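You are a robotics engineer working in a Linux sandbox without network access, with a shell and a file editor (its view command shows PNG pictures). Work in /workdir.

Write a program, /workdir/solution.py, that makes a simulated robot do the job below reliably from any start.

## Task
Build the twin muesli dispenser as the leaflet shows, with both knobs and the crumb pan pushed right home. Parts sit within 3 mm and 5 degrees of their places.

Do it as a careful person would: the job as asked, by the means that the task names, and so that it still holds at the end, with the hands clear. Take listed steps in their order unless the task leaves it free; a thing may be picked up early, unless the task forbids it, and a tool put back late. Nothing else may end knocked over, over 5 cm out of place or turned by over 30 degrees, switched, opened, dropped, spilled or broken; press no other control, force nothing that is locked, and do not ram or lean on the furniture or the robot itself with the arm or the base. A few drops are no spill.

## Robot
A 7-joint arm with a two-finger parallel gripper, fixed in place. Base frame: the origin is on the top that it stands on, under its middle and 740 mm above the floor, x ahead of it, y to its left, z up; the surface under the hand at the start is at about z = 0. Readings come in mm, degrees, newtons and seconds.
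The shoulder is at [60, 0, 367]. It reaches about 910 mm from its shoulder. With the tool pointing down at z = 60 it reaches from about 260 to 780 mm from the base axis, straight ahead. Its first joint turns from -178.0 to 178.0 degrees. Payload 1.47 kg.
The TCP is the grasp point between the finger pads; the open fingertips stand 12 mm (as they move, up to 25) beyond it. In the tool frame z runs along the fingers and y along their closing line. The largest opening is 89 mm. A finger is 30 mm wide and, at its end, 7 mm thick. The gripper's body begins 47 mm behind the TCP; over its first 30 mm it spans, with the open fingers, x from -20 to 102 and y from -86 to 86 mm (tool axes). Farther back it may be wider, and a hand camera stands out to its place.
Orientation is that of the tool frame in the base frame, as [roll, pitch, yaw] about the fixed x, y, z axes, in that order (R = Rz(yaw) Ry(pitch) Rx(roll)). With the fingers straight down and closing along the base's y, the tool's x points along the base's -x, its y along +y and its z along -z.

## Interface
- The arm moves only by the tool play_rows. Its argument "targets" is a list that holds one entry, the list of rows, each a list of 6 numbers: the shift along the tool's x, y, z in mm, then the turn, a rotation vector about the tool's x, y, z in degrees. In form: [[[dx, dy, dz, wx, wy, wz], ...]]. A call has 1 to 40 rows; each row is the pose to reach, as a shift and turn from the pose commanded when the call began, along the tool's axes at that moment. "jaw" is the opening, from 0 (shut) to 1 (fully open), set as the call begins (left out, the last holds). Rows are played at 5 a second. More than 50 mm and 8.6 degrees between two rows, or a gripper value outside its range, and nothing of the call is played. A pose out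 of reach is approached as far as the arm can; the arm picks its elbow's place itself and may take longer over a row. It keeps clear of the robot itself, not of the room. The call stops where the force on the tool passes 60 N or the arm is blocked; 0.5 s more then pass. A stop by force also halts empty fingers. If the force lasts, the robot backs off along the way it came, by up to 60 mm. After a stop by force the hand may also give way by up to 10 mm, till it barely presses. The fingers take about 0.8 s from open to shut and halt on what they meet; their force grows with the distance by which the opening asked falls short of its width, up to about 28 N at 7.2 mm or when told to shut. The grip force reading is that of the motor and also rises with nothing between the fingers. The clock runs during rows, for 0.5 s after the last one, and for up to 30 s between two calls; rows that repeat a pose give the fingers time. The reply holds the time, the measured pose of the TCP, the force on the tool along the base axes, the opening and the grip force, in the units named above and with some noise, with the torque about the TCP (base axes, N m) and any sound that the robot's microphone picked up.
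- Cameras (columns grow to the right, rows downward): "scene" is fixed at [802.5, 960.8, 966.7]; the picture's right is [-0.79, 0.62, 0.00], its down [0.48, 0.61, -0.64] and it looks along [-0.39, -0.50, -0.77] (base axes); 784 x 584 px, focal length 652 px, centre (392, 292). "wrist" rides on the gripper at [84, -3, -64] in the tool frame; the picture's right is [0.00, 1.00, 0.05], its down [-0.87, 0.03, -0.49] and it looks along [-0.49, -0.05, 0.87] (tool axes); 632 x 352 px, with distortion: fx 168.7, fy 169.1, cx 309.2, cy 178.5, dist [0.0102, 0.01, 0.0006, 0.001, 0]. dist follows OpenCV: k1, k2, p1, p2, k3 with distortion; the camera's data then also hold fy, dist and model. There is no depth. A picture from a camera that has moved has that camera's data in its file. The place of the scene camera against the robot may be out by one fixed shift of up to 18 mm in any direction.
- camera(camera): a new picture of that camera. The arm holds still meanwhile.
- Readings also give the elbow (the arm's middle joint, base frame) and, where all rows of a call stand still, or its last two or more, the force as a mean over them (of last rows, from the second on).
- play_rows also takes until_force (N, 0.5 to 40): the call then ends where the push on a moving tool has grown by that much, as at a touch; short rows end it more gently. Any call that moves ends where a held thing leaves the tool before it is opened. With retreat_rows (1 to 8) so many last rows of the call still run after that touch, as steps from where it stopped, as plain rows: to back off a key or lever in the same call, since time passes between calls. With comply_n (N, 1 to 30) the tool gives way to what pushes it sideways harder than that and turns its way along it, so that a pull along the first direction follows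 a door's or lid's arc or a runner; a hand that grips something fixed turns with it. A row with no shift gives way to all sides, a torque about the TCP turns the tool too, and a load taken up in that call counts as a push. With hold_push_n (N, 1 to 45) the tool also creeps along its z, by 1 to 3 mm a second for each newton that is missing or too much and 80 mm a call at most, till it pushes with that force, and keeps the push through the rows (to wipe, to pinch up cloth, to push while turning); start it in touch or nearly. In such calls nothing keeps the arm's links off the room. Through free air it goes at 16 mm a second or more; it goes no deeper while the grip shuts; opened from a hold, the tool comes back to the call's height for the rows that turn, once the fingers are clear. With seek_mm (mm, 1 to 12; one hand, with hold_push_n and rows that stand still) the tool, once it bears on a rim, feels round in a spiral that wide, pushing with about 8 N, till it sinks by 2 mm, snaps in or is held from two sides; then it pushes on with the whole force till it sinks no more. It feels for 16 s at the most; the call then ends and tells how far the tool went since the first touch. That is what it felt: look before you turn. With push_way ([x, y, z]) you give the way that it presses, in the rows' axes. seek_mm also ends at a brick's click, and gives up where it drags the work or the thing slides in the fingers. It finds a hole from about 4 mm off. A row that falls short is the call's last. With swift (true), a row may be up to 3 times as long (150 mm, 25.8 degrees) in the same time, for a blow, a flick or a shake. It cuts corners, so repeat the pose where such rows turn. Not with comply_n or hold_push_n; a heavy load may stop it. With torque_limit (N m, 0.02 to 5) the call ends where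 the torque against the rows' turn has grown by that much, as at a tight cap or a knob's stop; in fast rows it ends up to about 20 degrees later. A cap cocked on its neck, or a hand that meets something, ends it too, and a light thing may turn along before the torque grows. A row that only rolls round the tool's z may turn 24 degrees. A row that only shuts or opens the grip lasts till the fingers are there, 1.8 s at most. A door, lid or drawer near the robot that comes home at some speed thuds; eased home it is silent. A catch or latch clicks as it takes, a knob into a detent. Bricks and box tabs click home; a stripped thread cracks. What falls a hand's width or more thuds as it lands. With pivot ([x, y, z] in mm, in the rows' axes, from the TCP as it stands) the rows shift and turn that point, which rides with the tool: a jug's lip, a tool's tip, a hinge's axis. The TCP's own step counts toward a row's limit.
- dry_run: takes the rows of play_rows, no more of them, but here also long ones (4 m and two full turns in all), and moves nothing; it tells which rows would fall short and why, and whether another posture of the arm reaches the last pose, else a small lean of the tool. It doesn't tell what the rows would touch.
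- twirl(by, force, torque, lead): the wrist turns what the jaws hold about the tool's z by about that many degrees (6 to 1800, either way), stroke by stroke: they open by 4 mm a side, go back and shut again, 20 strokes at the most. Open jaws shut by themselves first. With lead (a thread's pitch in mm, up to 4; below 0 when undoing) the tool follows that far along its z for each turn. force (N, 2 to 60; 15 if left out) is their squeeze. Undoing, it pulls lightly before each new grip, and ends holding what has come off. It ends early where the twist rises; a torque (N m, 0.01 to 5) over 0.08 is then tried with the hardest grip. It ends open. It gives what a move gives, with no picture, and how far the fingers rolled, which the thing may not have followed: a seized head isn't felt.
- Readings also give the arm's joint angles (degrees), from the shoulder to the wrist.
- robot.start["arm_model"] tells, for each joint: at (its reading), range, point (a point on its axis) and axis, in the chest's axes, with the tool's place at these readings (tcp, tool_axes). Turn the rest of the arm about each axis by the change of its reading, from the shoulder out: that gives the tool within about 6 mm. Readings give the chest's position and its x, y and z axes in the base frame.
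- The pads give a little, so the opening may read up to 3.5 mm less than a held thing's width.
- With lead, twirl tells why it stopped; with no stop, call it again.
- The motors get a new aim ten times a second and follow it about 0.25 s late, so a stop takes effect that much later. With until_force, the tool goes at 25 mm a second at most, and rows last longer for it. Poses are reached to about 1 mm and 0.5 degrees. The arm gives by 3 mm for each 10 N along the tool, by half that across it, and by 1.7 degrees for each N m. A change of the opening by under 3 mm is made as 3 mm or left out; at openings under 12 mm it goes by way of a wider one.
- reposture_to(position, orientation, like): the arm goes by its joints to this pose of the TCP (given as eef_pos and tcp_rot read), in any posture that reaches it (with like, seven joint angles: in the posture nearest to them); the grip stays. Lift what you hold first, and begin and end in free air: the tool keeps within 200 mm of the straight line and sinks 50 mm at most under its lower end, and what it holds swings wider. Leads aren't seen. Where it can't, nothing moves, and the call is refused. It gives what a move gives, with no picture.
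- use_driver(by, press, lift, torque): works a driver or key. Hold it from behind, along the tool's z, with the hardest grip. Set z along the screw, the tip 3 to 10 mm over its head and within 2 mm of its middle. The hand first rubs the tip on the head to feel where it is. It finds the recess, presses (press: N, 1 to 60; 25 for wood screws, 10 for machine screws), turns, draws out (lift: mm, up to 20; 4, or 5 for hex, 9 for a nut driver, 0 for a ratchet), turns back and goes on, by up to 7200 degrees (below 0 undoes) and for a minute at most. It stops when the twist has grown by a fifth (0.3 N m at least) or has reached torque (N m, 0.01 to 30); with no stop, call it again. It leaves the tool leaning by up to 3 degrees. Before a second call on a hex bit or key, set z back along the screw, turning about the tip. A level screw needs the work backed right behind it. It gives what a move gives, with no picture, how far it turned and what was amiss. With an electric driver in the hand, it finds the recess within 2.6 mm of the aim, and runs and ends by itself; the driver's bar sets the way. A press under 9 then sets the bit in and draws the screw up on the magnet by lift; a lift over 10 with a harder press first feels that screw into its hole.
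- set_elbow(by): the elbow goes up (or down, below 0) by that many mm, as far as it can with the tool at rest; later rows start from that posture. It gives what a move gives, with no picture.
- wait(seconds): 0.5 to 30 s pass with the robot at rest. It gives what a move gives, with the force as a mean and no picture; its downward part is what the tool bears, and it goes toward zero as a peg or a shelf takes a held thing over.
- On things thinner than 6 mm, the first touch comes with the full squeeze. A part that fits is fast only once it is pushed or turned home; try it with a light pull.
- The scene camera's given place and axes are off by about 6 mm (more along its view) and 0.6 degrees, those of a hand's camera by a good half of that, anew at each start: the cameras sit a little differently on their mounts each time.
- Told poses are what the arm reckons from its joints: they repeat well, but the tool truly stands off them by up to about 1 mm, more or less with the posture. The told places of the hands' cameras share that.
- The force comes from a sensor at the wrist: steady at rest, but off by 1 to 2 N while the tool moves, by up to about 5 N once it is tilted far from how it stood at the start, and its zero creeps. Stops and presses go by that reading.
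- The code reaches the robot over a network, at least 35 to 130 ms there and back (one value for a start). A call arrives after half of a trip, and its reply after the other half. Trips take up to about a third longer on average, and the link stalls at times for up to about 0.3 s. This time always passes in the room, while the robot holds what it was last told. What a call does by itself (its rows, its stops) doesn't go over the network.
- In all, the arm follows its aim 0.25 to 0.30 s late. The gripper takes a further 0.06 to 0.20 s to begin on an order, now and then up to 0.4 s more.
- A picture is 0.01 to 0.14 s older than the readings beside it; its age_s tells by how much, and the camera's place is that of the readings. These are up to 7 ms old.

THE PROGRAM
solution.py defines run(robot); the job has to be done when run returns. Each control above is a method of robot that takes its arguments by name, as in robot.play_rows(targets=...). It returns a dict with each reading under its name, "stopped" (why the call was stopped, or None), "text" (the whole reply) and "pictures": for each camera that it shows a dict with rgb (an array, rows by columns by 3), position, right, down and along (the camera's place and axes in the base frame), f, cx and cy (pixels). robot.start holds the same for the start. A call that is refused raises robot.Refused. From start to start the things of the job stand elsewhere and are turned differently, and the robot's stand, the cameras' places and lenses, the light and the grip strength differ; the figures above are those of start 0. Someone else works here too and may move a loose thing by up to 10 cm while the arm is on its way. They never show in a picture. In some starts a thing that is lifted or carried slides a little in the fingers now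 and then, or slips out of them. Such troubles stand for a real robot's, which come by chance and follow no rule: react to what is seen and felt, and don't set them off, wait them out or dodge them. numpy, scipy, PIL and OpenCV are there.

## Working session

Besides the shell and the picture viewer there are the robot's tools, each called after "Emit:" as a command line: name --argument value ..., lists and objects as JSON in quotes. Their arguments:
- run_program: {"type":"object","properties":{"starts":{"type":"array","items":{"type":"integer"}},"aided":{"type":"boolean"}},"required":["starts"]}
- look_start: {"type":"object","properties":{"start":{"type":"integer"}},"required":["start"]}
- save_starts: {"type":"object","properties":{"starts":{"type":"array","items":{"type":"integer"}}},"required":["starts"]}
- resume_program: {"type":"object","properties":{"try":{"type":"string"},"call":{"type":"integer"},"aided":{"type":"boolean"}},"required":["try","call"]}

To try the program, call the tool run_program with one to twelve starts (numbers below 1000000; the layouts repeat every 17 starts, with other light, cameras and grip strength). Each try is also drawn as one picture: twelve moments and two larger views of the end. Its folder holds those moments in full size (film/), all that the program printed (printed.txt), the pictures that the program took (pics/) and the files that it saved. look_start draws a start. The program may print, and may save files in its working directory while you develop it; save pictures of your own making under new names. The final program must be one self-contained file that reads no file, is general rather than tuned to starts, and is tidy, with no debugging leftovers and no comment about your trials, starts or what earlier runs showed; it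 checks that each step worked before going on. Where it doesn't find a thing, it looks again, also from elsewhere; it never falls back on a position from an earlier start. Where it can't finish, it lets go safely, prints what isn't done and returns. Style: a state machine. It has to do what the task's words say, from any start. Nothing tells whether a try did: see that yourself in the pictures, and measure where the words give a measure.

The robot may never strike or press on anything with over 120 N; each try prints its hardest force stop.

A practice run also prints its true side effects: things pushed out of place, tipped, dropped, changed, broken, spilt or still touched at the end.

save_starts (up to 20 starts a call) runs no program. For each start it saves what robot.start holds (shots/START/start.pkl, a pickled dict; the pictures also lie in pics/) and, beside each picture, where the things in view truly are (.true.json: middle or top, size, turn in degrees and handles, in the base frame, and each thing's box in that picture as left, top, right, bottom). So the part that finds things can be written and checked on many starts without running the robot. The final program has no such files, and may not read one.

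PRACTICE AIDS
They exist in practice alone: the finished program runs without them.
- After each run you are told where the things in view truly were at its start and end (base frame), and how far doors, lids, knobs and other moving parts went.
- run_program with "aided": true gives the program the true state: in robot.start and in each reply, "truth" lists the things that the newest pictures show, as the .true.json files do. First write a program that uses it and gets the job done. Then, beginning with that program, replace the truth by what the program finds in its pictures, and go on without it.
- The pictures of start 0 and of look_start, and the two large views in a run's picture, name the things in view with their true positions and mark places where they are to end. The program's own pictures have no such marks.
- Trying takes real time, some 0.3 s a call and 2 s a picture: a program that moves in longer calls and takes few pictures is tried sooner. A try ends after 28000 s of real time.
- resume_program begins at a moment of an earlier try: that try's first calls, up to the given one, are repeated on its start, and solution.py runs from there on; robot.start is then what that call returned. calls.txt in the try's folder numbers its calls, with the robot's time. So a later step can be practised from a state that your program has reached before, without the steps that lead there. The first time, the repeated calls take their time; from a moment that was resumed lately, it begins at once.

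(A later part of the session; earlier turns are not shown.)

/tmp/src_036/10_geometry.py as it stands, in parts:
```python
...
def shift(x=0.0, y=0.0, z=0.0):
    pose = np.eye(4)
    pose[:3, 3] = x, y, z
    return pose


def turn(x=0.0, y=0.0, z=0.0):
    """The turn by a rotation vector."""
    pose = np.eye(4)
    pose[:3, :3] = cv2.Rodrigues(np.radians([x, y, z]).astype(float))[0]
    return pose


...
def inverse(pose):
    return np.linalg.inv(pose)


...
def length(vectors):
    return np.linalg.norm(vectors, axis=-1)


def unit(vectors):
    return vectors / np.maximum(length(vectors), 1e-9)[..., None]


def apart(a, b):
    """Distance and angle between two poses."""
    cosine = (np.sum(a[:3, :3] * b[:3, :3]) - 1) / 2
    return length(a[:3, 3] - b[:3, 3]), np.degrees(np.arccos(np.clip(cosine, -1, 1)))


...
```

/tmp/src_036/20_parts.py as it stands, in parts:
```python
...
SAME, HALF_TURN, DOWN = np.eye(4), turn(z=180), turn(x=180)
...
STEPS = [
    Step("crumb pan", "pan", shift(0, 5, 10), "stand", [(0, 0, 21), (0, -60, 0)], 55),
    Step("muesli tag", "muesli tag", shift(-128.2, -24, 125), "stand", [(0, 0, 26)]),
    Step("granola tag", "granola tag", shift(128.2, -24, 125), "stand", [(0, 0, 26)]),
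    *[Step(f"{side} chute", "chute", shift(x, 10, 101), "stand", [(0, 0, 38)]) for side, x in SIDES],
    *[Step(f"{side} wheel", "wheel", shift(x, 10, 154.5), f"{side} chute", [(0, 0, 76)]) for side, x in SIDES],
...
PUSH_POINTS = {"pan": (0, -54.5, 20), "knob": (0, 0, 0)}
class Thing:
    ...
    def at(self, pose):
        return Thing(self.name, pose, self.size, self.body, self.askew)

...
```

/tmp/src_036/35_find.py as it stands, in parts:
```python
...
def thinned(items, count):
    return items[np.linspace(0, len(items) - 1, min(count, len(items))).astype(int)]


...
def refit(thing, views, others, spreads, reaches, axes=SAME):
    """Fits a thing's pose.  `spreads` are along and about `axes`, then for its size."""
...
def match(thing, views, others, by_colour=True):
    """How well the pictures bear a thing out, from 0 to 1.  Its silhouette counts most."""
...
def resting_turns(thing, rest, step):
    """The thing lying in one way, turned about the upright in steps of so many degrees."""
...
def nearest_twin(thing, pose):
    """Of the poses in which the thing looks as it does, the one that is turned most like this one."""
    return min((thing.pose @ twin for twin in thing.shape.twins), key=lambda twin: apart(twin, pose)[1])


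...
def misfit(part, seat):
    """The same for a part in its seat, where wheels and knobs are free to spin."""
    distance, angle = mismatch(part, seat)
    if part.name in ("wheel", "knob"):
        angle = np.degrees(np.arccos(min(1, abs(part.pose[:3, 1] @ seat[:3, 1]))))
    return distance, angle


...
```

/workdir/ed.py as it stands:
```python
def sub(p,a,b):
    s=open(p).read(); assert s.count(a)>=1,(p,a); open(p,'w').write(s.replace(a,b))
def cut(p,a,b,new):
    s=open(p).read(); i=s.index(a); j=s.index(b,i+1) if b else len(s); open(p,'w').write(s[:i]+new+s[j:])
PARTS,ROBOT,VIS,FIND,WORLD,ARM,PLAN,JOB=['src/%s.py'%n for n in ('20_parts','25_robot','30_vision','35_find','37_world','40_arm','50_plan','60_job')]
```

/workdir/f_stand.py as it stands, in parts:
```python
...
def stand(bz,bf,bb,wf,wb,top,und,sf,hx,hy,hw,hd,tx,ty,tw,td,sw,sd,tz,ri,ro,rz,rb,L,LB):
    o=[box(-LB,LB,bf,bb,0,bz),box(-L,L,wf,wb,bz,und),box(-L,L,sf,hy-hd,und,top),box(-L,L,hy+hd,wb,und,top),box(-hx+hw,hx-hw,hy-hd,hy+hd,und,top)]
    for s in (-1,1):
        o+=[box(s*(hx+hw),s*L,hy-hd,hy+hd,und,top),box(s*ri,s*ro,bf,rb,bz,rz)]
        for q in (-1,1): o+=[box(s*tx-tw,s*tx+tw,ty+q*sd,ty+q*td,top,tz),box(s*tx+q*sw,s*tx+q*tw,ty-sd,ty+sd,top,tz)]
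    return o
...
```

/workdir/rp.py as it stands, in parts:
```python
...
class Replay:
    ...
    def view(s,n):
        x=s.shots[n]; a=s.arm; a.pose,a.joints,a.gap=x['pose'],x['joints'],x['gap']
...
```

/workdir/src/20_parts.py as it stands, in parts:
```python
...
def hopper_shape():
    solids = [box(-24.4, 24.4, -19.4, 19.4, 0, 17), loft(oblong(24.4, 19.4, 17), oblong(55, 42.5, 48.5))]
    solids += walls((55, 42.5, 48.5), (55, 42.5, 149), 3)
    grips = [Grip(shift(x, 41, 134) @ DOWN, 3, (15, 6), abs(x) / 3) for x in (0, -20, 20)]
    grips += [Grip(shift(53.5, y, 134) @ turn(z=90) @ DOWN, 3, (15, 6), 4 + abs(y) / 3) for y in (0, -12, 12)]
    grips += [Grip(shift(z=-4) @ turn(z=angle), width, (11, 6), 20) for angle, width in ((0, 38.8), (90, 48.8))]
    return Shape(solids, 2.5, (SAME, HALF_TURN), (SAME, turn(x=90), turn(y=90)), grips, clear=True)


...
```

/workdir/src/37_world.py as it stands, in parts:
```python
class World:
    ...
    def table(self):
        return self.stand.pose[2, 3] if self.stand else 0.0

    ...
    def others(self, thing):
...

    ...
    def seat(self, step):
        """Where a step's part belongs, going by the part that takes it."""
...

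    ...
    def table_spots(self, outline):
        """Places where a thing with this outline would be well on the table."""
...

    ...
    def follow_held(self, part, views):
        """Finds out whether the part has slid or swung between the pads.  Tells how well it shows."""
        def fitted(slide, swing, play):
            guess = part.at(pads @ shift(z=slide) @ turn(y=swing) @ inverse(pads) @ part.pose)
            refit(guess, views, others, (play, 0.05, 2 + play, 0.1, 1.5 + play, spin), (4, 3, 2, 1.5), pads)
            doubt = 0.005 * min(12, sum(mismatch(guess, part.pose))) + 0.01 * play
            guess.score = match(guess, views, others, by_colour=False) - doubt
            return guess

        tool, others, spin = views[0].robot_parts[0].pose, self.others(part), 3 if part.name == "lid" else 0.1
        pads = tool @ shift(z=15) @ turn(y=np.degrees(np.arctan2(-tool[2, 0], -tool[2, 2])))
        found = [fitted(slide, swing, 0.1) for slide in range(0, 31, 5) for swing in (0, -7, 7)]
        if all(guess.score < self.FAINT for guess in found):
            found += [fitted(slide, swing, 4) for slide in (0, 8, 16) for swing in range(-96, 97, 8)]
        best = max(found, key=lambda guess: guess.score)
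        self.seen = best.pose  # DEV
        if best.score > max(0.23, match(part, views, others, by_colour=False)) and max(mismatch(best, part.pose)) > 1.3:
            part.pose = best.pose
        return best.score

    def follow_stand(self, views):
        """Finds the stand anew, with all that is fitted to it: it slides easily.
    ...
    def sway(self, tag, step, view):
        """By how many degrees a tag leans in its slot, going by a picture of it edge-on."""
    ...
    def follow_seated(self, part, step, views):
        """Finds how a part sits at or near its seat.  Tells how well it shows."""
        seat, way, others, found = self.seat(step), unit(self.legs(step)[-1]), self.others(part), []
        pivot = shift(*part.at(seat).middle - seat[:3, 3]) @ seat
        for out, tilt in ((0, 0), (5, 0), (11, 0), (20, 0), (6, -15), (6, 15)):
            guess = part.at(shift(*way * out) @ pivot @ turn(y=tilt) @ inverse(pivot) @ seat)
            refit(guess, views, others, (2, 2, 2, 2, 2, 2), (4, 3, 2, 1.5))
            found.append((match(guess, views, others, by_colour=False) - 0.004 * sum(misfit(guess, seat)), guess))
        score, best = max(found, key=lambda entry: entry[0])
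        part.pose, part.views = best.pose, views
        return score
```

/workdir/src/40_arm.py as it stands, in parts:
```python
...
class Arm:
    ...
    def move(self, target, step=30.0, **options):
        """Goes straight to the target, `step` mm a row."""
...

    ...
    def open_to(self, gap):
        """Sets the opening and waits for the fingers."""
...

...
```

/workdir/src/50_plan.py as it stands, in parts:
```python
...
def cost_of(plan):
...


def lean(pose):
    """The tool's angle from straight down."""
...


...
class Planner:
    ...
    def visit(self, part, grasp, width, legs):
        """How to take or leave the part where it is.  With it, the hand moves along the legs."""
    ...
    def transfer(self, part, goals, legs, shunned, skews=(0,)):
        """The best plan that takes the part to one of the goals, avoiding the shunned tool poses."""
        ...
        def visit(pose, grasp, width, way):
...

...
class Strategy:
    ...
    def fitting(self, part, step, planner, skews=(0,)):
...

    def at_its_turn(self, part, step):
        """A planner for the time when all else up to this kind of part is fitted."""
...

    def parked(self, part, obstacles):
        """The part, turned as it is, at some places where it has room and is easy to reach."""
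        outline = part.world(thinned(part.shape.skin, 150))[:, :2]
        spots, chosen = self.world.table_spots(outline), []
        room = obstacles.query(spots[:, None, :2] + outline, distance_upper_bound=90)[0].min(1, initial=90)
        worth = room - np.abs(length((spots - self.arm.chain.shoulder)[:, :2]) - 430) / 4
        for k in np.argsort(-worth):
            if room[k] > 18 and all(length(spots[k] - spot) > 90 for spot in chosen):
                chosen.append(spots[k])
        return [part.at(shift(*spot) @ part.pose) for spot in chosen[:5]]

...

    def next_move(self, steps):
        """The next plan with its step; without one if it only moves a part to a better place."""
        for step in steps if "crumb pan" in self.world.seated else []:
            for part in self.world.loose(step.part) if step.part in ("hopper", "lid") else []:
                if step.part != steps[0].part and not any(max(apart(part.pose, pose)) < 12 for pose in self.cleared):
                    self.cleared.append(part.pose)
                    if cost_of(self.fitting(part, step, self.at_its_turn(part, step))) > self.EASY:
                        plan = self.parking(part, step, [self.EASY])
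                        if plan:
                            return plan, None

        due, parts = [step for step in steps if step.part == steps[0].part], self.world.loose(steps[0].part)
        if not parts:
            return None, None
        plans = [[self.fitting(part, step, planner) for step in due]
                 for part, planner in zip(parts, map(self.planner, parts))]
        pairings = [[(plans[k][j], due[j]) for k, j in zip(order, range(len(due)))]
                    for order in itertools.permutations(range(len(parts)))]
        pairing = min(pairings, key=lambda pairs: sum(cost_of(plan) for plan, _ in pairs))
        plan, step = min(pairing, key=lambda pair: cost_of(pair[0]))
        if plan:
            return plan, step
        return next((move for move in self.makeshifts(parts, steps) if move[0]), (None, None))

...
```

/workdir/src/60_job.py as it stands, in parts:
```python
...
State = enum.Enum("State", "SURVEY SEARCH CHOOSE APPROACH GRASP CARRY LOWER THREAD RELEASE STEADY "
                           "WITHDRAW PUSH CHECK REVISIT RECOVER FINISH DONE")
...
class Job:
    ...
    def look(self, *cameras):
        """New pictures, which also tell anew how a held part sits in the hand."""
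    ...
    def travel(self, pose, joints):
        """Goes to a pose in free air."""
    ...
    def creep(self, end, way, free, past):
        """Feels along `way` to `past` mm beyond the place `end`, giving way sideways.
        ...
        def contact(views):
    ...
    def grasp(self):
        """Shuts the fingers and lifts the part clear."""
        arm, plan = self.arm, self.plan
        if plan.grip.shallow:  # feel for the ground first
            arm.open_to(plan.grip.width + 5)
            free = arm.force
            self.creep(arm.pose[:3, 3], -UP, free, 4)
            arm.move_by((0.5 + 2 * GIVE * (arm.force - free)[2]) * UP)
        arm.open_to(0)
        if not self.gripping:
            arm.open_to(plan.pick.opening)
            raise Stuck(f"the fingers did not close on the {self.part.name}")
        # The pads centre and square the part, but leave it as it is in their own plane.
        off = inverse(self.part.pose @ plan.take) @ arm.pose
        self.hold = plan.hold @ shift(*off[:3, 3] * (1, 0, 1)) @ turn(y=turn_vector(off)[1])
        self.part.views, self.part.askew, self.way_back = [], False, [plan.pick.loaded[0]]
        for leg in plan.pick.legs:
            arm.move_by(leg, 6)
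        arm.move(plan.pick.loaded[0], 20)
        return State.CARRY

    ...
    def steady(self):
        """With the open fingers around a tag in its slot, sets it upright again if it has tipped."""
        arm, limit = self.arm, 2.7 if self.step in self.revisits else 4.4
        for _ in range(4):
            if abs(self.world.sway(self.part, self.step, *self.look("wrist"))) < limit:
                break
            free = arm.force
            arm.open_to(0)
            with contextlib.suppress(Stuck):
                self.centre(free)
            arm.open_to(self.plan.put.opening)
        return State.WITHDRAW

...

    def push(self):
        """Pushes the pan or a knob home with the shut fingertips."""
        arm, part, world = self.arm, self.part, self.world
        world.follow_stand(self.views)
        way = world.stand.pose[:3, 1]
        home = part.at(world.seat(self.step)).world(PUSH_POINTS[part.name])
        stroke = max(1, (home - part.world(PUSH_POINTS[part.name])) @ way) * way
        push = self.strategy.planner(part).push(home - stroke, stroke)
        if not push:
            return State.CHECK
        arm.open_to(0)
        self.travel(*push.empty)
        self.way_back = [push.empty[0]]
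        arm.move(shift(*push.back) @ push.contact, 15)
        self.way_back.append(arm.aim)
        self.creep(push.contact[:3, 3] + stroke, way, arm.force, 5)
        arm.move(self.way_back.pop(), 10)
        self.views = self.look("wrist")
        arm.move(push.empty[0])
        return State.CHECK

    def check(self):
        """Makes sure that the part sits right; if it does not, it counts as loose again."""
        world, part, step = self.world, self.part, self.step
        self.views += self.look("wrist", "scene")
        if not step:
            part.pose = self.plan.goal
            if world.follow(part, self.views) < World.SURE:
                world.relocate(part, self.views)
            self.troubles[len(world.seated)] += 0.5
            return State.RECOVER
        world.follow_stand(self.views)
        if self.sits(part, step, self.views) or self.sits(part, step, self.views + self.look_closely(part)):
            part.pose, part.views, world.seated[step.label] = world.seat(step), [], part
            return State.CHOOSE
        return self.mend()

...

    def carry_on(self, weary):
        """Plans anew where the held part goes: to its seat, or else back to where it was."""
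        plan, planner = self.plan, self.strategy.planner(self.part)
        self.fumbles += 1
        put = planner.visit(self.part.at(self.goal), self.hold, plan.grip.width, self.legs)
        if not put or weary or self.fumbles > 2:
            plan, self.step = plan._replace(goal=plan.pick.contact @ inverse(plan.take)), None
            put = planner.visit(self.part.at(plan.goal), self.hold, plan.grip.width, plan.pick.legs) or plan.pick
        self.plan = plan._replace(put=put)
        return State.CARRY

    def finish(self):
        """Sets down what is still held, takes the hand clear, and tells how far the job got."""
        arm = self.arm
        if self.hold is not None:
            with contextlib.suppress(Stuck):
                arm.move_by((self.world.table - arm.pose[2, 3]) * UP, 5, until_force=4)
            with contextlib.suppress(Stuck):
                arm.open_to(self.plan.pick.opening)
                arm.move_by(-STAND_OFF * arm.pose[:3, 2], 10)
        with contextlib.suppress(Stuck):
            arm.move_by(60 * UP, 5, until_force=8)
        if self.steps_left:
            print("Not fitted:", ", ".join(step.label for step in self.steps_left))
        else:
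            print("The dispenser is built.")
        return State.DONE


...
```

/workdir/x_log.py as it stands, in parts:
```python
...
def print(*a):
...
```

```bash
cd /workdir; export OMP_NUM_THREADS=1 OPENBLAS_NUM_THREADS=1; cat > /tmp/e.py <<'E'
from ed import *
sub(WORLD,"""            part.pose = best.pose
        return best.score""","""            part.pose = nearest_twin(best, part.pose)
        return best.score""")
sub(PARTS,"(SAME, turn(x=90), turn(y=90)), grips, clear=True)","(SAME, turn(x=90), turn(y=90), DOWN), grips, clear=True)")
cut(PLAN,"    def parked(self, part, obstacles):","    def next_move(self, steps):",'''    def free_places(self, part, planner):
        """The part at places where it has room and is easy to reach: lists of it in several turns, the best first."""
        def places(thing):
            outline = thing.world(thinned(thing.shape.skin, 150))[:, :2]
            spots, chosen = self.world.table_spots(outline), []
            room = obstacles.query(spots[:, None, :2] + outline, distance_upper_bound=90)[0].min(1, initial=90)
            worth = room - np.abs(length((spots - self.arm.chain.shoulder)[:, :2]) - 430) / 4
            for k in np.argsort(-worth):
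                if room[k] > 18 and all(length(spots[k] - spot) > 90 for spot in chosen):
                    chosen.append(spots[k])
            return [thing.at(shift(*spot) @ thing.pose) for spot in chosen[:5]]

        obstacles = cKDTree(np.unique(planner.points[:, :2] // 3, axis=0) * 3 + 1.5)
        for rest in part.shape.rests:
            for things in itertools.zip_longest(*[places(part.at(pose)) for pose in resting_turns(part, rest, 45)]):
                yield [thing for thing in things if thing]

    def parking(self, part, step, limits):
        """A plan that sets the part down where its step will cost less than the first limit that can be met."""
        now, later = self.planner(part), self.at_its_turn(part, step)
        for limit in limits:
            for places in self.free_places(part, now):
                goals = [thing.pose @ twin for thing in places
                         if cost_of(self.fitting(thing, step, later)) < limit for twin in part.shape.twins]
                plan = now.transfer(part, goals, self.world.legs(None), self.shunned, (0, -15, 15))
                if plan:
                    return plan
        return None

    def setting_down(self, plan, hold):
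        """The plan with another goal for the held part: where it was, or else wherever it can lie as it is held."""
        part, planner, origin = plan.part, self.planner(plan.part), plan.pick.contact @ inverse(plan.take)
        options = [(origin, plan.pick.legs)] + [(thing.pose @ twin, self.world.legs(None)) for places
                                                in self.free_places(part, planner) for thing in places
                                                for twin in part.shape.twins]
        for limit, (goal, legs) in itertools.product((40, 70), options):
            if max(apart(goal, plan.goal)) > 10 and lean(goal @ hold) < (70 if goal is origin else limit):
                put = planner.visit(part.at(goal), hold, plan.grip.width, legs)
                if put:
                    return plan._replace(goal=goal, put=put)
        return plan._replace(goal=origin, put=plan.pick)

''')
cut(JOB,"    def carry_on(self, weary):","    def finish(self):",'''    def carry_on(self, weary):
        """Plans anew where the held part goes: to its goal, or else onto the table."""
        self.fumbles += 1
        put = self.strategy.planner(self.part).visit(self.part.at(self.goal), self.hold, self.plan.grip.width, self.legs)
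        if put and not weary and self.fumbles % 3:
            self.plan = self.plan._replace(put=put)
        else:
            self.plan, self.step = self.strategy.setting_down(self.plan, self.hold), None
        return State.CARRY

''')
sub(JOB,"""            arm.open_to(0)
            if not self.gripping:
                if self.way_back""","""            with contextlib.suppress(Stuck):  # after a sudden stop the arm may not be at its aim
                arm.open_to(0)
            if not self.gripping:
                if self.way_back""")
sub(JOB,"""        arm, limit = self.arm, 2.7 if self.step in self.revisits else 4.4
        for _ in range(4):
            if abs(self.world.sway(self.part, self.step, *self.look("wrist"))) < limit:""","""        arm = self.arm
        for limit in (2.4, 2.4, 2.7, 3, 3.5):
            if abs(self.world.sway(self.part, self.step, *self.look("wrist"))) < limit:""")
cut(JOB,"    def push(self):","    def check(self):",'''    def push(self):
        """Pushes the pan or a knob home with the shut fingertips."""
        def home():
            return part.at(world.seat(self.step)).world(PUSH_POINTS[part.name])

        arm, part, world = self.arm, self.part, self.world
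        world.follow_stand(self.views)
        way = world.stand.pose[:3, 1]
        stroke = max(1, (home() - part.world(PUSH_POINTS[part.name])) @ way) * way
        push = self.strategy.planner(part).push(home() - stroke, stroke)
        if not push:
            return State.CHECK
        arm.open_to(0)
        self.travel(*push.empty)
        self.way_back = [push.empty[0]]
        arm.move(shift(*push.back) @ push.contact, 15)
        self.way_back.append(arm.aim)
        free, end, before = arm.force, push.contact[:3, 3] + stroke, home()
        for friction in (0, 0.7, 1.4):  # as long as the stand stays put, an early stop is only friction
            short = self.creep(end, way, free - friction * way, 5) or 0
            if short > 3:
                world.follow_stand(self.look("wrist", "scene"))
            if short <= 3 or length(home() - before) > 3:
                break
        part.pose = shift(*-way * max(0, short)) @ world.seat(self.step)
        arm.move(self.way_back.pop(), 10)
        self.views = self.look("wrist")
        arm.move(push.empty[0])
        return State.CHECK

''')
cut(WORLD,"        seat, way, others, found = self.seat(step), unit","        score, best = max(found, key=lambda entry: entry[0])\n        part.pose, part.views",'''        seat, way, others, found = self.seat(step), unit(self.legs(step)[-1]), self.others(part), []
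        pivot = shift(*part.at(seat).middle - seat[:3, 3]) @ seat
        poses = [shift(*way * out) @ pivot @ turn(y=tilt) @ inverse(pivot) @ seat
                 for out, tilt in ((0, 0), (5, 0), (11, 0), (20, 0), (6, -15), (6, 15))]
        for guess in map(part.at, [part.pose, *poses]):
            refit(guess, views, others, (2, 2, 2, 2, 2, 2), (4, 3, 2, 1.5))
            doubt = 0.004 * min(sum(misfit(guess, pose)) for pose in (seat, part.pose))
            found.append((match(guess, views, others, by_colour=False) - doubt, guess))
''')
E
python3 /tmp/e.py; cat > t.py <<'E'
from rp import *
R=Replay('037_start68'); w,p=R.world(112); V=[R.view(n) for n in (110,112,113)]
p.pose=shift(*-48*w.stand.pose[:3,1])@w.seat(STEPS[0]); print(w.follow_seated(p,STEPS[0],V),misfit(p,w.seat(STEPS[0])))
E
python3 t.py; cat x_resume.py; cat x_t.py; cat both.sh; cat t_find.py | head -30
```

```text
0.5532908653138598 (np.float64(47.22439823919163), np.float64(1.0487024660432782))
# ---- DEV: rebuild the Job from a log, and go on in a given state
def rebuild(robot,run,n):
    L=pickle.load(open(f'/workdir/runs/{run}/log.pkl','rb')); x=[s for s in L['shots'] if s['n']<=n][-1]
    now=robot.start; spy=Spy(robot); spy.start=L['start']; spy.n=n; j=Job(spy); J[0]=j; j.arm.take({**now,'stopped':None},pose_of(now))
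    j.arm.mounts.update(x['mounts']); w=j.world; w.things=[Thing(*t) for t in x['things']]; w.stand=w.things[0]; w.scene_known=True
    w.seated={k:w.things[i] for k,i in x['seated'].items()}; j.hold=x['hold']; j.part=w.things[x['part']] if x['part'] is not None else None
    j.step=next((s for s in STEPS if s.label==x['step']),None)
    w.footprints=[Thing(*t).world(SHAPES[t[0]].body.corners) for t in next(s for s in L['shots'] if s['state']=='approach')['things']]
    if j.hold is not None:
        g=j.part.shape.grips[0]._replace(width=j.arm.gap+1); goal=min(w.goals(j.step),key=lambda g:apart(g,j.arm.pose@inverse(j.hold))[1])
        put=j.strategy.planner(j.part).visit(j.part.at(goal),j.hold,g.width,w.legs(j.step)); j.plan=Plan(0,j.part,goal,g,j.hold,j.hold,put,put)
    return j
def go(j,state,until):
    while state is not State.DONE and not until(j,state):
        try: state=getattr(j,state.name.lower())()
        except Stuck as e: print(f'{state.name}: {e}'); j.troubles[len(j.world.seated)]+=1; state=State.RECOVER
def run(robot):
    j=rebuild(robot,'031_start41',689); j.world.dropped.add('knob')
    go(j,State.THREAD,lambda j,s:s is State.CHOOSE or s is State.RECOVER)
export OMP_NUM_THREADS=1 OPENBLAS_NUM_THREADS=1
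s=$1; shift
python3 $s 0 "$@" > /tmp/f0.txt 2>&1 & python3 $s 1 "$@" > /tmp/f1.txt 2>&1; wait; cat /tmp/f0.txt /tmp/f1.txt
from t_sv import *
import dev
def survey(run):
    R,V,T,w=sv(run); SC=[v for v in V if v.camera=='scene']; W=[v for v in V if v.camera=='wrist']; t=time.time(); print(run[-2:],end=': '); V=W+SC[-2:]
    def rep(n):
        k=w.STOCK[n]
        w.log=[x if isinstance(x,tuple) else (x.score,x) for x in w.log]; E=[err(g,T) for s,g in w.log[:k]]; print(n[:3],' '.join(f"{s*100:.0f}"+('' if length(e)<3.9 and a<4 else '?' if a==999 else f'({length(e):.0f},{a:.0f})') for (s,g),(e,a) in zip(w.log,E))+'/'+' '.join(f"{s*100:.0f}"+(str(w.stand.local(g.middle).round().astype(int)) if s>.5 else "") for s,g in w.log[k:k+1]),end=' ')
    f0=w.find; RU=[]
    def f(name,*a):
        r=f0(name,*a); k=w.STOCK[name]
        if len(w.log)>k and w.log[k]>.24 and name[:3] in 'hop kno mue gra': RU.append(f'{name[:3]}{w.log[k]*100:.0f}')
        return r
    w.find=f
    new=w.find_missing(V); print(' '.join(f'{g.name[:3]}{g.score*100:.0f}'+('' if length(err(g,T)[0])<4.5 and err(g,T)[1]<4 else f'({length(err(g,T)[0]):.0f},{err(g,T)[1]:.0f})') for g in new if g.name[:3] in 'whe hop kno mue gra' or g.score<.5 or length(err(g,T)[0])>9),w.missing(),end=' ')
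    print('| rivals',*RU,'t',round(time.time()-t),flush=True)
    pickle.dump(([(x.name,x.pose,x.size) for x in w.things],w.mounts),open(f'{R.run}/world.pkl','wb'))
if __name__=='__main__':
    for r in (RUNS[int(sys.argv[1])::2] if sys.argv[1] in '01' else sys.argv[1:]): survey(r)
```

```bash
cd /workdir && ls && wc -l src/*.py && cat both.sh && cat lg.sh && cat ends.sh
```

```text
a.txt
b.txt
base.py
both.sh
build.py
crop.py
dev.py
ed.py
ends.sh
f_more.py
f_parts.py
f_stand.py
lg.sh
m14.pkl
mont.py
pics
rp.py
runs
shapefit.py
shots
solution.py
src
start0
t.py
t2.py
t3.py
t_creep.py
t_drops.py
t_end.py
t_find.py
t_held.py
t_held2.py
t_hist.py
t_inhand.py
t_knob.py
t_mc.py
t_mem.py
t_moves.py
t_pitch.py
t_plan.py
t_refind.py
t_slide.py
t_stand.py
t_stat.py
t_sup.py
t_sv.py
tr.py
truemounts.pkl
v
x_aid.py
x_drop.py
x_log.py
x_resume.py
x_sg.py
x_stop.py
x_survey.py
x_t.py
    21 src/00_head.py
   185 src/10_geometry.py
   196 src/20_parts.py
   136 src/25_robot.py
   210 src/30_vision.py
   158 src/35_find.py
   350 src/37_world.py
   106 src/40_arm.py
   401 src/50_plan.py
   531 src/60_job.py
  2294 total
export OMP_NUM_THREADS=1 OPENBLAS_NUM_THREADS=1
s=$1; shift
python3 $s 0 "$@" > /tmp/f0.txt 2>&1 & python3 $s 1 "$@" > /tmp/f1.txt 2>&1; wait; cat /tmp/f0.txt /tmp/f1.txt
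# lg.sh RUN from to
awk -v a=$2 -v b=$3 '/^ *#[0-9]/{n=$1; sub("#","",n); n+=0} n>=a && n<=b' runs/*$1/log.txt | sed -E 's/ Fmax [^)]*//g; s/stopped in row 3: it sank.*touch.:/seek/' | grep -vE 'release>|withdraw>|grasp>CARR' | cut -c1-${4:-190}
for f in runs/$1*/log.txt; do echo $(dirname $f | cut -c6-) $(grep -h "^END" $f); done
```

```bash
cd /workdir && cat src/60_job.py
```

```text
# --------------------------------------------------------------------------
# The job
# --------------------------------------------------------------------------

State = enum.Enum("State", "SURVEY SEARCH CHOOSE APPROACH GRASP CARRY LOWER THREAD RELEASE STEADY "
                           "WITHDRAW PUSH CHECK REVISIT RECOVER FINISH DONE")

TOUCH = 2.2  # newtons that tell of a touch
DRAG = 1.0  # a level push of so many newtons may already slide the stand
DROOP = 0.9  # mm by which the tip of a held knob hangs low
GIVE = 0.15  # mm by which the arm gives sideways to each newton
PECKS = (0, 1), (0, -1), (1, 0), (-1, 0), (1, 1), (-1, -1), (1, -1), (-1, 1), (0, 0)  # where a seat is tried
PATIENCE = 7  # troubles with one step before the job is given up


class Job:
    """The state machine.  Each state is a method that returns the next state."""

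    def __init__(self, robot):
        self.arm = Arm(robot)
        self.world = World(self.arm.mounts)
        self.strategy = Strategy(self.arm, self.world)
        self.plan = self.part = None
        self.step = None  # None while a part is only moved to a better place
        self.hold = None  # the tool's pose on the part, while it is held
        self.felt = {}  # by part: how far short of the expected place it came to a stop
        self.views = []  # the pictures since anything was last moved
        self.way_back = []  # poses that lead back to free air, the nearest last
        self.revisits = [step for step in STEPS if step.part.endswith("tag")]  # still to be made
        self.troubles = Counter()  # by the number of parts that were seated
        self.fumbles = self.sweeps = 0  # troubles with the present grip; sweeps of the table

    def run(self):
        state = State.SURVEY
        while state is not State.DONE:
            try:
                state = getattr(self, state.name.lower())()
            except (Stuck, self.arm.robot.Refused) as trouble:
                print(f"{state.name}: {trouble}")
                self.troubles[len(self.world.seated)] += 1
                hopeless = max(self.troubles.values()) > PATIENCE + 3
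                state = State.FINISH if hopeless else State.RECOVER

    # ---- what the states share

    @property
    def steps_left(self):
        return [step for step in STEPS if step.label not in self.world.seated]

    @property
    def goal(self):
        goals = self.world.goals(self.step) if self.step else [self.plan.goal]
        return min(goals, key=lambda goal: apart(goal, self.plan.goal)[1])

    @property
    def target(self):
        """The tool's pose with the held part at its goal."""
        return self.goal @ self.hold

    @property
    def legs(self):
        return self.world.legs(self.step) if self.step else self.plan.put.legs

    @property
    def gripping(self):
        """Whether the opening fits the part, which may at first lie askew between the pads."""
        width, skew = self.plan.grip.width, apart(self.plan.take, self.plan.hold)[1]
        return max(1.2, width - 5) < self.arm.gap < width + 3.5 + 0.7 * skew

    def look(self, *cameras):
        """New pictures, which also tell anew how a held part sits in the hand."""
        if self.hold is None:
            return [self.arm.look(camera) for camera in cameras]
        if not self.gripping:
            raise Stuck(f"the {self.part.name} has slipped")
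        self.part.pose = self.arm.pose @ inverse(self.hold)
        views = [self.arm.look(camera) for camera in cameras]
        self.world.follow_held(self.part, views)
        self.hold = inverse(self.part.pose) @ self.arm.pose
        return views

    def look_down(self, spot, facing, height=HIGH):
        """A picture from above a spot, or from as near to that as the arm gets."""
        chain, planner = self.arm.chain, self.strategy.planner()
        bearing, radius = chain.bearing(spot), np.clip(length((spot - chain.shoulder)[:2]), 290, 660)
        for nearer, side in itertools.product((0, 60 if radius > 450 else -60), (0, -15, 15)):
            cost, ends = planner.viewpoint(chain.around(bearing, radius - nearer, height)
                                           @ turn(z=facing + side - bearing) @ DOWN)
            if cost < 50 and self.route(ends[0][1]):
                self.travel(*ends[0])
                return self.look("wrist")
        return []

    def look_closely(self, thing):
        """Pictures of a thing from two sides."""
        views = []
        for pose, joints in self.strategy.planner().lookouts(thing, 2, self.arm.joints):
            if self.route(joints):
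                self.travel(pose, joints)
                views += self.look("wrist")
        return views + self.look("scene")

    def sweep(self):
        """Pictures of the whole table from both cameras, from other places each time."""
        world, views = self.world, []
        stagger = (0, 70, -70)[self.sweeps % 3]
        height = max(HIGH, *(thing.world(thing.body.corners)[:, 2].max() + 80 for thing in world.built))
        self.sweeps += 1
        self.arm.open_to(WIDEST)
        for facing, spots in ((90, [(-380, -20), (-200, -20), (0, -20), (200, -20)]),
                              (-90, [(100, 130), (400, -60), (200, -130), (-20, -130), (-230, -130), (-430, -80)])):
            for x, y in spots:
                spot = world.stand.world((x + stagger, y - abs(stagger) / 2, 0))
                views += self.look_down(spot, heading(world.stand.pose) + facing, height)
                views += self.look("scene") if abs(x) >= 400 else []
        return views

    def route(self, joints):
        """The stops on the way to a posture, round everything that is known."""
        planner = self.strategy.planner(None if self.hold is None else self.part)
        return planner.route(self.arm.joints, joints, planner.riders(self.arm.gap, self.part, self.hold))

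    def travel(self, pose, joints):
        """Goes to a pose in free air."""
        route = self.route(joints)
        if not route:
            raise Stuck("there is no clear way")
        self.way_back = []
        for stop in route[:-1]:
            self.arm.swing(stop)
        self.arm.swing(joints, pose)

    def close_in(self, visit, contact):
        """Goes gently from free air to a part.  `contact()` gives the tool's pose there, as of the last moment."""
        arm, self.way_back = self.arm, [visit.empty[0]]
        arm.move(shift(*visit.back) @ visit.contact)
        close = shift(*0.7 * visit.back) @ contact()
        self.way_back.append(arm.aim)
        arm.move(close, 10)
        arm.settle(close)
        arm.move_by(-0.7 * visit.back, 4, until_force=5)

    def creep(self, end, way, free, past):
        """Feels along `way` to `past` mm beyond the place `end`, giving way sideways.

        `free` is the force reading without any touch.  Returns how far short of
        `end` the tool was stopped, or None if nothing stopped it.
        """
        arm, rubs, drags = self.arm, 0, 0
        guided = (end - arm.pose[:3, 3]) @ way - 20
        while True:
            push, short = arm.force - free, (end - arm.pose[:3, 3]) @ way
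            against, sideways = -push @ way, push - way * (push @ way)
            sideways *= GIVE * (length(sideways) > 0.8)
            rubs = rubs + 1 if against > TOUCH else 0
            drags = drags + against if against > DRAG and abs(way[2]) < 0.5 else min(3, drags / 2)
            entering = sideways.any() and short > 3
            if rubs > (2 if entering else 0) or drags > (9 if entering else 3):
                return short
            if short < -past:
                return None
            stride = np.clip(short - 1.5, 1.2, 8 if short < guided else 2.2)
            arm.move_by(sideways + (0 if rubs else 1 if against > DRAG or drags > 0.6 else stride) * way)

    def look_ahead(self):
        """A look at the held part and the stand, which must both still be about where the plan has them."""
        views = self.look("wrist", "scene")
        self.world.follow_stand(views)
        if max(apart(self.target, self.plan.put.contact)) > 9:
            raise Stuck("the stand or the part has shifted")
        return views[0]

    def sits(self, part, step, views):
        """Whether the pictures show the part right in its seat."""
        score = self.world.follow_seated(part, step, views)
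        distance, angle = misfit(part, self.world.seat(step))
        part.score = score
        return score > World.FAINT and distance < 3.5 and angle < 5

    # ---- the states

    def survey(self):
        """Finds the stand, and from it how the hand's camera really sits."""
        arm, world, chain = self.arm, self.world, self.arm.chain
        arm.move_by(max(0, HIGH + 20 - arm.pose[2, 3]) * UP, jaw=1.0)
        scene = arm.look("scene")
        centre = scene.eye - scene.told[:3, 2] * scene.eye[2] / scene.told[2, 2]
        radius, views = length((centre - chain.shoulder)[:2]) + 20, []
        for side in (-15, 10, 40, -45, 70, -75):
            spot = chain.around(chain.bearing(centre) + side, radius, 0)
            views += self.look_down(spot[:3, 3], heading(spot))
            if len(views) > 1 and world.find_stand(views, spot[:3, 3]):
                break
        else:
            return State.FINISH
        spot = world.stand.world((-30, -40, 0))
        for side in (-110, 0, 110):
            views += self.look_down(spot, chain.bearing(spot) + side, world.table + 240)
        self.views = views + self.sweep()
        world.calibrate_wrist([view for view in self.views if view.camera == "wrist"])
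        return State.SEARCH

    def search(self):
        """Finds whatever is missing, with a closer look where the pictures leave a doubt."""
        world = self.world
        views, self.views = self.views or self.sweep(), []
        found = world.find_missing(views)
        world.footprints += [thing.world(thing.body.corners) for thing in found if thing.score > World.SURE]
        for thing in found:
            if thing.score < World.SURE:
                closer = self.look_closely(thing)
                world.confirm(thing, closer)
                views += closer[:-1]
        world.find_missing(views)
        world.past = world.past or [view.without(world.things) for view in views]
        missing = [name for name in world.missing() if SHAPES[name].grips]
        if missing and self.troubles[len(world.seated)] < 3:
            raise Stuck(f"not found: {', '.join(missing)}")
        return State.CHOOSE

    def choose(self):
        """Picks the next part, its grip and its way."""
        if not self.steps_left:
            return State.FINISH
        if self.revisits and self.steps_left[0].part == "hopper":
            return State.REVISIT
        plan, self.step = self.strategy.next_move(self.steps_left)
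        if not plan:
            name = self.steps_left[0].part
            if self.troubles[len(self.world.seated)] >= 3:
                return State.FINISH
            for part in self.world.loose(name):  # it may have been misjudged
                self.world.lose(part)
            raise Stuck(f"there is no way to take the {name}")
        self.plan, self.part, self.fumbles = self.strategy.planner(plan.part).lowered(plan), plan.part, 0
        return State.APPROACH

    def approach(self):
        """Brings the open fingers around the part, looking at it again on the way."""
        arm, world, part, pick = self.arm, self.world, self.part, self.plan.pick

        def contact(views):
            close_up = len(views) == 1  # it shows only a bit of the part
            if world.follow(part, views) < World.SURE:
                world.relocate(part, views + self.look("scene") if close_up else views)
            if part.score < (0.1 if close_up else World.FAINT):
                world.lose(part)
                raise Stuck(f"the {part.name} is gone")
            pose = part.pose @ self.plan.take
            if max(apart(pose, pick.contact)) > 6:
                raise Stuck(f"the {part.name} is not where it was")
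            return pose

        self.strategy.shunned.append(pick.contact)
        self.travel(*pick.empty)
        arm.open_to(pick.opening)
        views = self.look("wrist", "scene")
        if world.follow_others(part, views):
            raise Stuck("something has been moved")
        contact(views)
        self.close_in(pick, lambda: contact(self.look("wrist")))
        contact(self.look("wrist"))
        return State.GRASP

    def grasp(self):
        """Shuts the fingers and lifts the part clear."""
        arm, plan = self.arm, self.plan
        if plan.grip.shallow:  # feel for the ground first
            arm.open_to(plan.grip.width + 5)
            free = arm.force
            self.creep(arm.pose[:3, 3], -UP, free, 4)
            arm.move_by((0.5 + 2 * GIVE * (arm.force - free)[2]) * UP)
        arm.open_to(0)
        if not self.gripping:
            arm.open_to(plan.pick.opening)
            raise Stuck(f"the fingers did not close on the {self.part.name}")
        # The pads centre and square the part, but leave it as it is in their own plane.
        off = inverse(self.part.pose @ plan.take) @ arm.pose
        self.hold = plan.hold @ shift(*off[:3, 3] * (1, 0, 1)) @ turn(y=turn_vector(off)[1])
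        self.part.views, self.part.askew, self.way_back = [], False, [plan.pick.loaded[0]]
        for leg in plan.pick.legs:
            arm.move_by(leg, 6)
        arm.move(plan.pick.loaded[0], 20)
        return State.CARRY

    def carry(self):
        """Takes the part to just outside its seat."""
        arm, step, world = self.arm, self.step, self.world
        self.travel(*self.plan.put.loaded)
        views, self.way_back = [self.look_ahead()], [arm.aim]
        for offset in np.cumsum(self.legs, 0)[::-1]:
            arm.move(shift(*offset) @ self.target, 5, until_force=6)
            self.way_back.append(arm.aim)
        views.append(self.look_ahead())
        if step:
            world.follow_stand(views)
            if step.into in world.seated:
                refit(world.seated[step.into], views, world.things, (0.6, 0.6, 0, 0, 0, 0.6), (4, 3, 2, 1.5))
        return State.THREAD if step and step.part == "knob" else State.LOWER

    def lower(self):
        """Feels the part down to its place.  Where it meets a rim, tries a little to each side."""
        arm, step, depth, target = self.arm, self.step, self.legs[0][2], self.target
        arm.settle(shift(z=max(depth - 3, 0.5)) @ target)
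        free, slack = arm.force, np.clip(0.23 * depth, 5, 8) if step else 10
        for attempt, (x, y) in enumerate(PECKS):
            short = self.creep(target[:3, 3], -UP, free, 9)
            if step and not step.short and attempt % 4 == 0 and (short or 0) > 0.65 * slack and self.gripping:
                arm.seek(-UP)
                short = self.creep(target[:3, 3], -UP, free, 9)
            if short is None or not self.gripping:
                break
            if short < slack:
                self.felt[self.part] = short
                arm.move_by(0.5 * UP)
                if step and step.part.endswith("tag"):
                    self.centre(free)
                return State.RELEASE
            arm.move_by(4 * UP)
            arm.settle(shift(*self.world.stand.pose[:3, :3] @ (1.5 * x, -1.5 * y, short + 3)) @ target)
        raise Stuck(f"the {self.part.name} does not go in")

    def thread(self):
        """Feels a knob's shaft into its wheel.  A miss slides the stand, so a look follows each try."""
        arm, world, short = self.arm, self.world, length(self.legs[0]) - 6
        free, rise = arm.force, DROOP + np.clip(self.felt.get(world.seated[self.step.into], 0), -1.5, 2)
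        mouth = 43 * self.part.size
        for attempt, (x, z) in enumerate([(0, 0), *PECKS]):
            way, spread = world.stand.pose[:3, 1], 2.4 if short > mouth else 1.3
            arm.settle(shift(*world.stand.pose[:3, :3] @ (spread * x, -short - 3, spread * z + rise)) @ self.target)
            twistable = np.inf if attempt > 1 or "knob" in world.dropped else mouth
            while 8 < (self.creep(self.target[:3, 3], way, free, 5) or 0) < twistable and self.twist(way, free):
                pass
            arm.move_by(-0.5 * way)
            world.follow_stand(self.look("wrist", "scene"))
            short = self.felt[self.part] = (self.target - arm.pose)[:3, 3] @ way
            if short < 8:
                return State.RELEASE
            arm.move_by(-3.5 * way)
        raise Stuck("the knob does not go in")

    def twist(self, way, free):
        """Rolls a pressed knob to and fro until its flats meet those of the wheel.  Tells whether it went on."""
        def roll(angle):
            axis = shift(*(arm.pose @ inverse(self.hold))[:3, 3])
            arm.move(axis @ turn(*way * angle) @ inverse(axis) @ arm.aim)

        arm, rolled, freed = self.arm, 0, False
        for angle in (8, 16, 24, 32, 16, 0, -8, -16, -24, -32):
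            if not freed:
                roll(angle - rolled)
                rolled, eased = angle, (free - arm.force) @ way < DRAG
                freed = eased and self.creep(arm.pose[:3, 3] + 7 * way, way, free, 0) is None
        roll(-rolled)
        return freed

    def centre(self, free):
        """Feels for both walls of a tag's slot and stops midway, where the tag cannot tip far."""
        arm, back, walls = self.arm, self.world.stand.pose[:3, 1], []
        foot = carry(inverse(arm.pose) @ self.goal, (0, 0, 6))
        arm.inch(0.5 * UP, lambda: (arm.force - free)[2] < 0.8)
        arm.move_by(0.5 * UP)
        for way in (back, -back):
            arm.inch(0.3 * way, lambda: (free - arm.force) @ way > 0.8)
            walls.append(carry(arm.pose, foot) @ back)
        self.walls = walls[:]  # DEV
        for _ in range(5):
            off = np.mean(walls) - carry(arm.pose, foot) @ back
            if abs(off) > 0.2:  # the joints stick in a move this small, so it is made with a hop
                target = shift(*off * back) @ arm.aim
                arm.trace([shift(z=height) @ target for height in (1.5, 1.5, 0)])
                self.walls.append(carry(arm.pose, foot) @ back)  # DEV

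    def release(self):
        """Opens the fingers."""
        self.part.pose, self.hold = self.arm.pose @ inverse(self.hold), None
        self.arm.open_to(self.plan.put.opening)
        return State.STEADY if self.step and self.step.part.endswith("tag") else State.WITHDRAW

    def steady(self):
        """With the open fingers around a tag in its slot, sets it upright again if it has tipped."""
        arm = self.arm
        for limit in (2.4, 2.4, 2.7, 3, 3.5):
            if abs(self.world.sway(self.part, self.step, *self.look("wrist"))) < limit:
                break
            free = arm.force
            arm.open_to(0)
            with contextlib.suppress(Stuck):
                self.centre(free)
            arm.open_to(self.plan.put.opening)
        return State.WITHDRAW

    def withdraw(self):
        """Draws the open fingers away."""
        arm, put, step = self.arm, self.plan.put, self.step
        self.way_back = [put.empty[0]]
        arm.move_by(put.back, 10)
        self.views = self.look("wrist")
        arm.move(put.empty[0])
        if step and step.part in PUSH_POINTS and (step.short or self.felt[self.part] > 1.5):
            return State.PUSH
        return State.CHECK

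    def push(self):
        """Pushes the pan or a knob home with the shut fingertips."""
        def home():
            return part.at(world.seat(self.step)).world(PUSH_POINTS[part.name])

        arm, part, world = self.arm, self.part, self.world
        world.follow_stand(self.views)
        way = world.stand.pose[:3, 1]
        stroke = max(1, (home() - part.world(PUSH_POINTS[part.name])) @ way) * way
        push = self.strategy.planner(part).push(home() - stroke, stroke)
        if not push:
            return State.CHECK
        arm.open_to(0)
        self.travel(*push.empty)
        self.way_back = [push.empty[0]]
        arm.move(shift(*push.back) @ push.contact, 15)
        self.way_back.append(arm.aim)
        free, end, before = arm.force, push.contact[:3, 3] + stroke, home()
        for friction in (0, 0.7, 1.4):  # as long as the stand stays put, an early stop is only friction
            short = self.creep(end, way, free - friction * way, 5) or 0
            if short > 3:
                world.follow_stand(self.look("wrist", "scene"))
            if short <= 3 or length(home() - before) > 3:
                break
        part.pose = shift(*-way * max(0, short)) @ world.seat(self.step)
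        arm.move(self.way_back.pop(), 10)
        self.views = self.look("wrist")
        arm.move(push.empty[0])
        return State.CHECK

    def check(self):
        """Makes sure that the part sits right; if it does not, it counts as loose again."""
        world, part, step = self.world, self.part, self.step
        self.views += self.look("wrist", "scene")
        if not step:
            part.pose = self.plan.goal
            if world.follow(part, self.views) < World.SURE:
                world.relocate(part, self.views)
            self.troubles[len(world.seated)] += 0.5
            return State.RECOVER
        world.follow_stand(self.views)
        if self.sits(part, step, self.views) or self.sits(part, step, self.views + self.look_closely(part)):
            part.pose, part.views, world.seated[step.label] = world.seat(step), [], part
            return State.CHOOSE
        return self.mend()

    def revisit(self):
        """Brings the open fingers around a tag again, since fitting the knobs may have shaken it."""
        arm, self.step = self.arm, self.revisits.pop()
        self.part = tag = self.world.seated[self.step.label]
        plan = self.strategy.planner(tag).transfer(tag, [tag.pose], self.world.legs(self.step), [])
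        if not plan:
            return State.CHOOSE
        self.plan = plan
        self.travel(*plan.put.empty)
        arm.open_to(plan.put.opening)
        self.world.follow_stand(self.look("wrist", "scene"))
        if max(apart(tag.pose, plan.goal)) > 4:
            raise Stuck("the stand has shifted")
        self.close_in(plan.put, lambda: tag.pose @ plan.hold)
        return State.STEADY

    def mend(self):
        """The state that sees to a part that does not sit right."""
        world, part = self.world, self.part
        print(f"the {self.step.label} does not sit right")
        self.troubles[len(world.seated)] += 1
        off = (part.middle - part.at(world.seat(self.step)).middle) @ world.stand.pose[:3, :3]
        if part.score < World.FAINT:
            world.lose(part)
        elif part.name in PUSH_POINTS and length(off[::2]) < 4 and self.troubles[len(world.seated)] < 4:
            return State.PUSH
        part.askew = True
        return State.RECOVER

    def recover(self):
        """Backs out into free air, and decides how to go on."""
        arm, world = self.arm, self.world
        weary = self.troubles[len(world.seated)] > PATIENCE
        self.views = []
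        if self.hold is not None:
            with contextlib.suppress(Stuck):  # after a sudden stop the arm may not be at its aim
                arm.open_to(0)
            if not self.gripping:
                if self.way_back and self.step and apart(arm.pose, self.plan.put.contact)[0] < 60:
                    return State.RELEASE
                self.hold = None
                world.lose(self.part)
        while self.way_back:
            arm.move(self.way_back.pop(), 10)
        if self.hold is not None:
            return self.carry_on(weary)
        if weary:
            return State.FINISH
        if not world.scene_known:
            return State.SURVEY
        return State.SEARCH if any(SHAPES[name].grips for name in world.missing()) else State.CHOOSE

    def carry_on(self, weary):
        """Plans anew where the held part goes: to its goal, or else onto the table."""
        self.fumbles += 1
        put = self.strategy.planner(self.part).visit(self.part.at(self.goal), self.hold, self.plan.grip.width, self.legs)
        if put and not weary and self.fumbles % 3:
            self.plan = self.plan._replace(put=put)
        else:
            self.plan, self.step = self.strategy.setting_down(self.plan, self.hold), None
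        return State.CARRY

    def finish(self):
        """Sets down what is still held, takes the hand clear, and tells how far the job got."""
        arm = self.arm
        if self.hold is not None:
            with contextlib.suppress(Stuck):
                arm.move_by((self.world.table - arm.pose[2, 3]) * UP, 5, until_force=4)
            with contextlib.suppress(Stuck):
                arm.open_to(self.plan.pick.opening)
                arm.move_by(-STAND_OFF * arm.pose[:3, 2], 10)
        with contextlib.suppress(Stuck):
            arm.move_by(60 * UP, 5, until_force=8)
        if self.steps_left:
            print("Not fitted:", ", ".join(step.label for step in self.steps_left))
        else:
            print("The dispenser is built.")
        return State.DONE


def run(robot):
    Job(robot).run()
```

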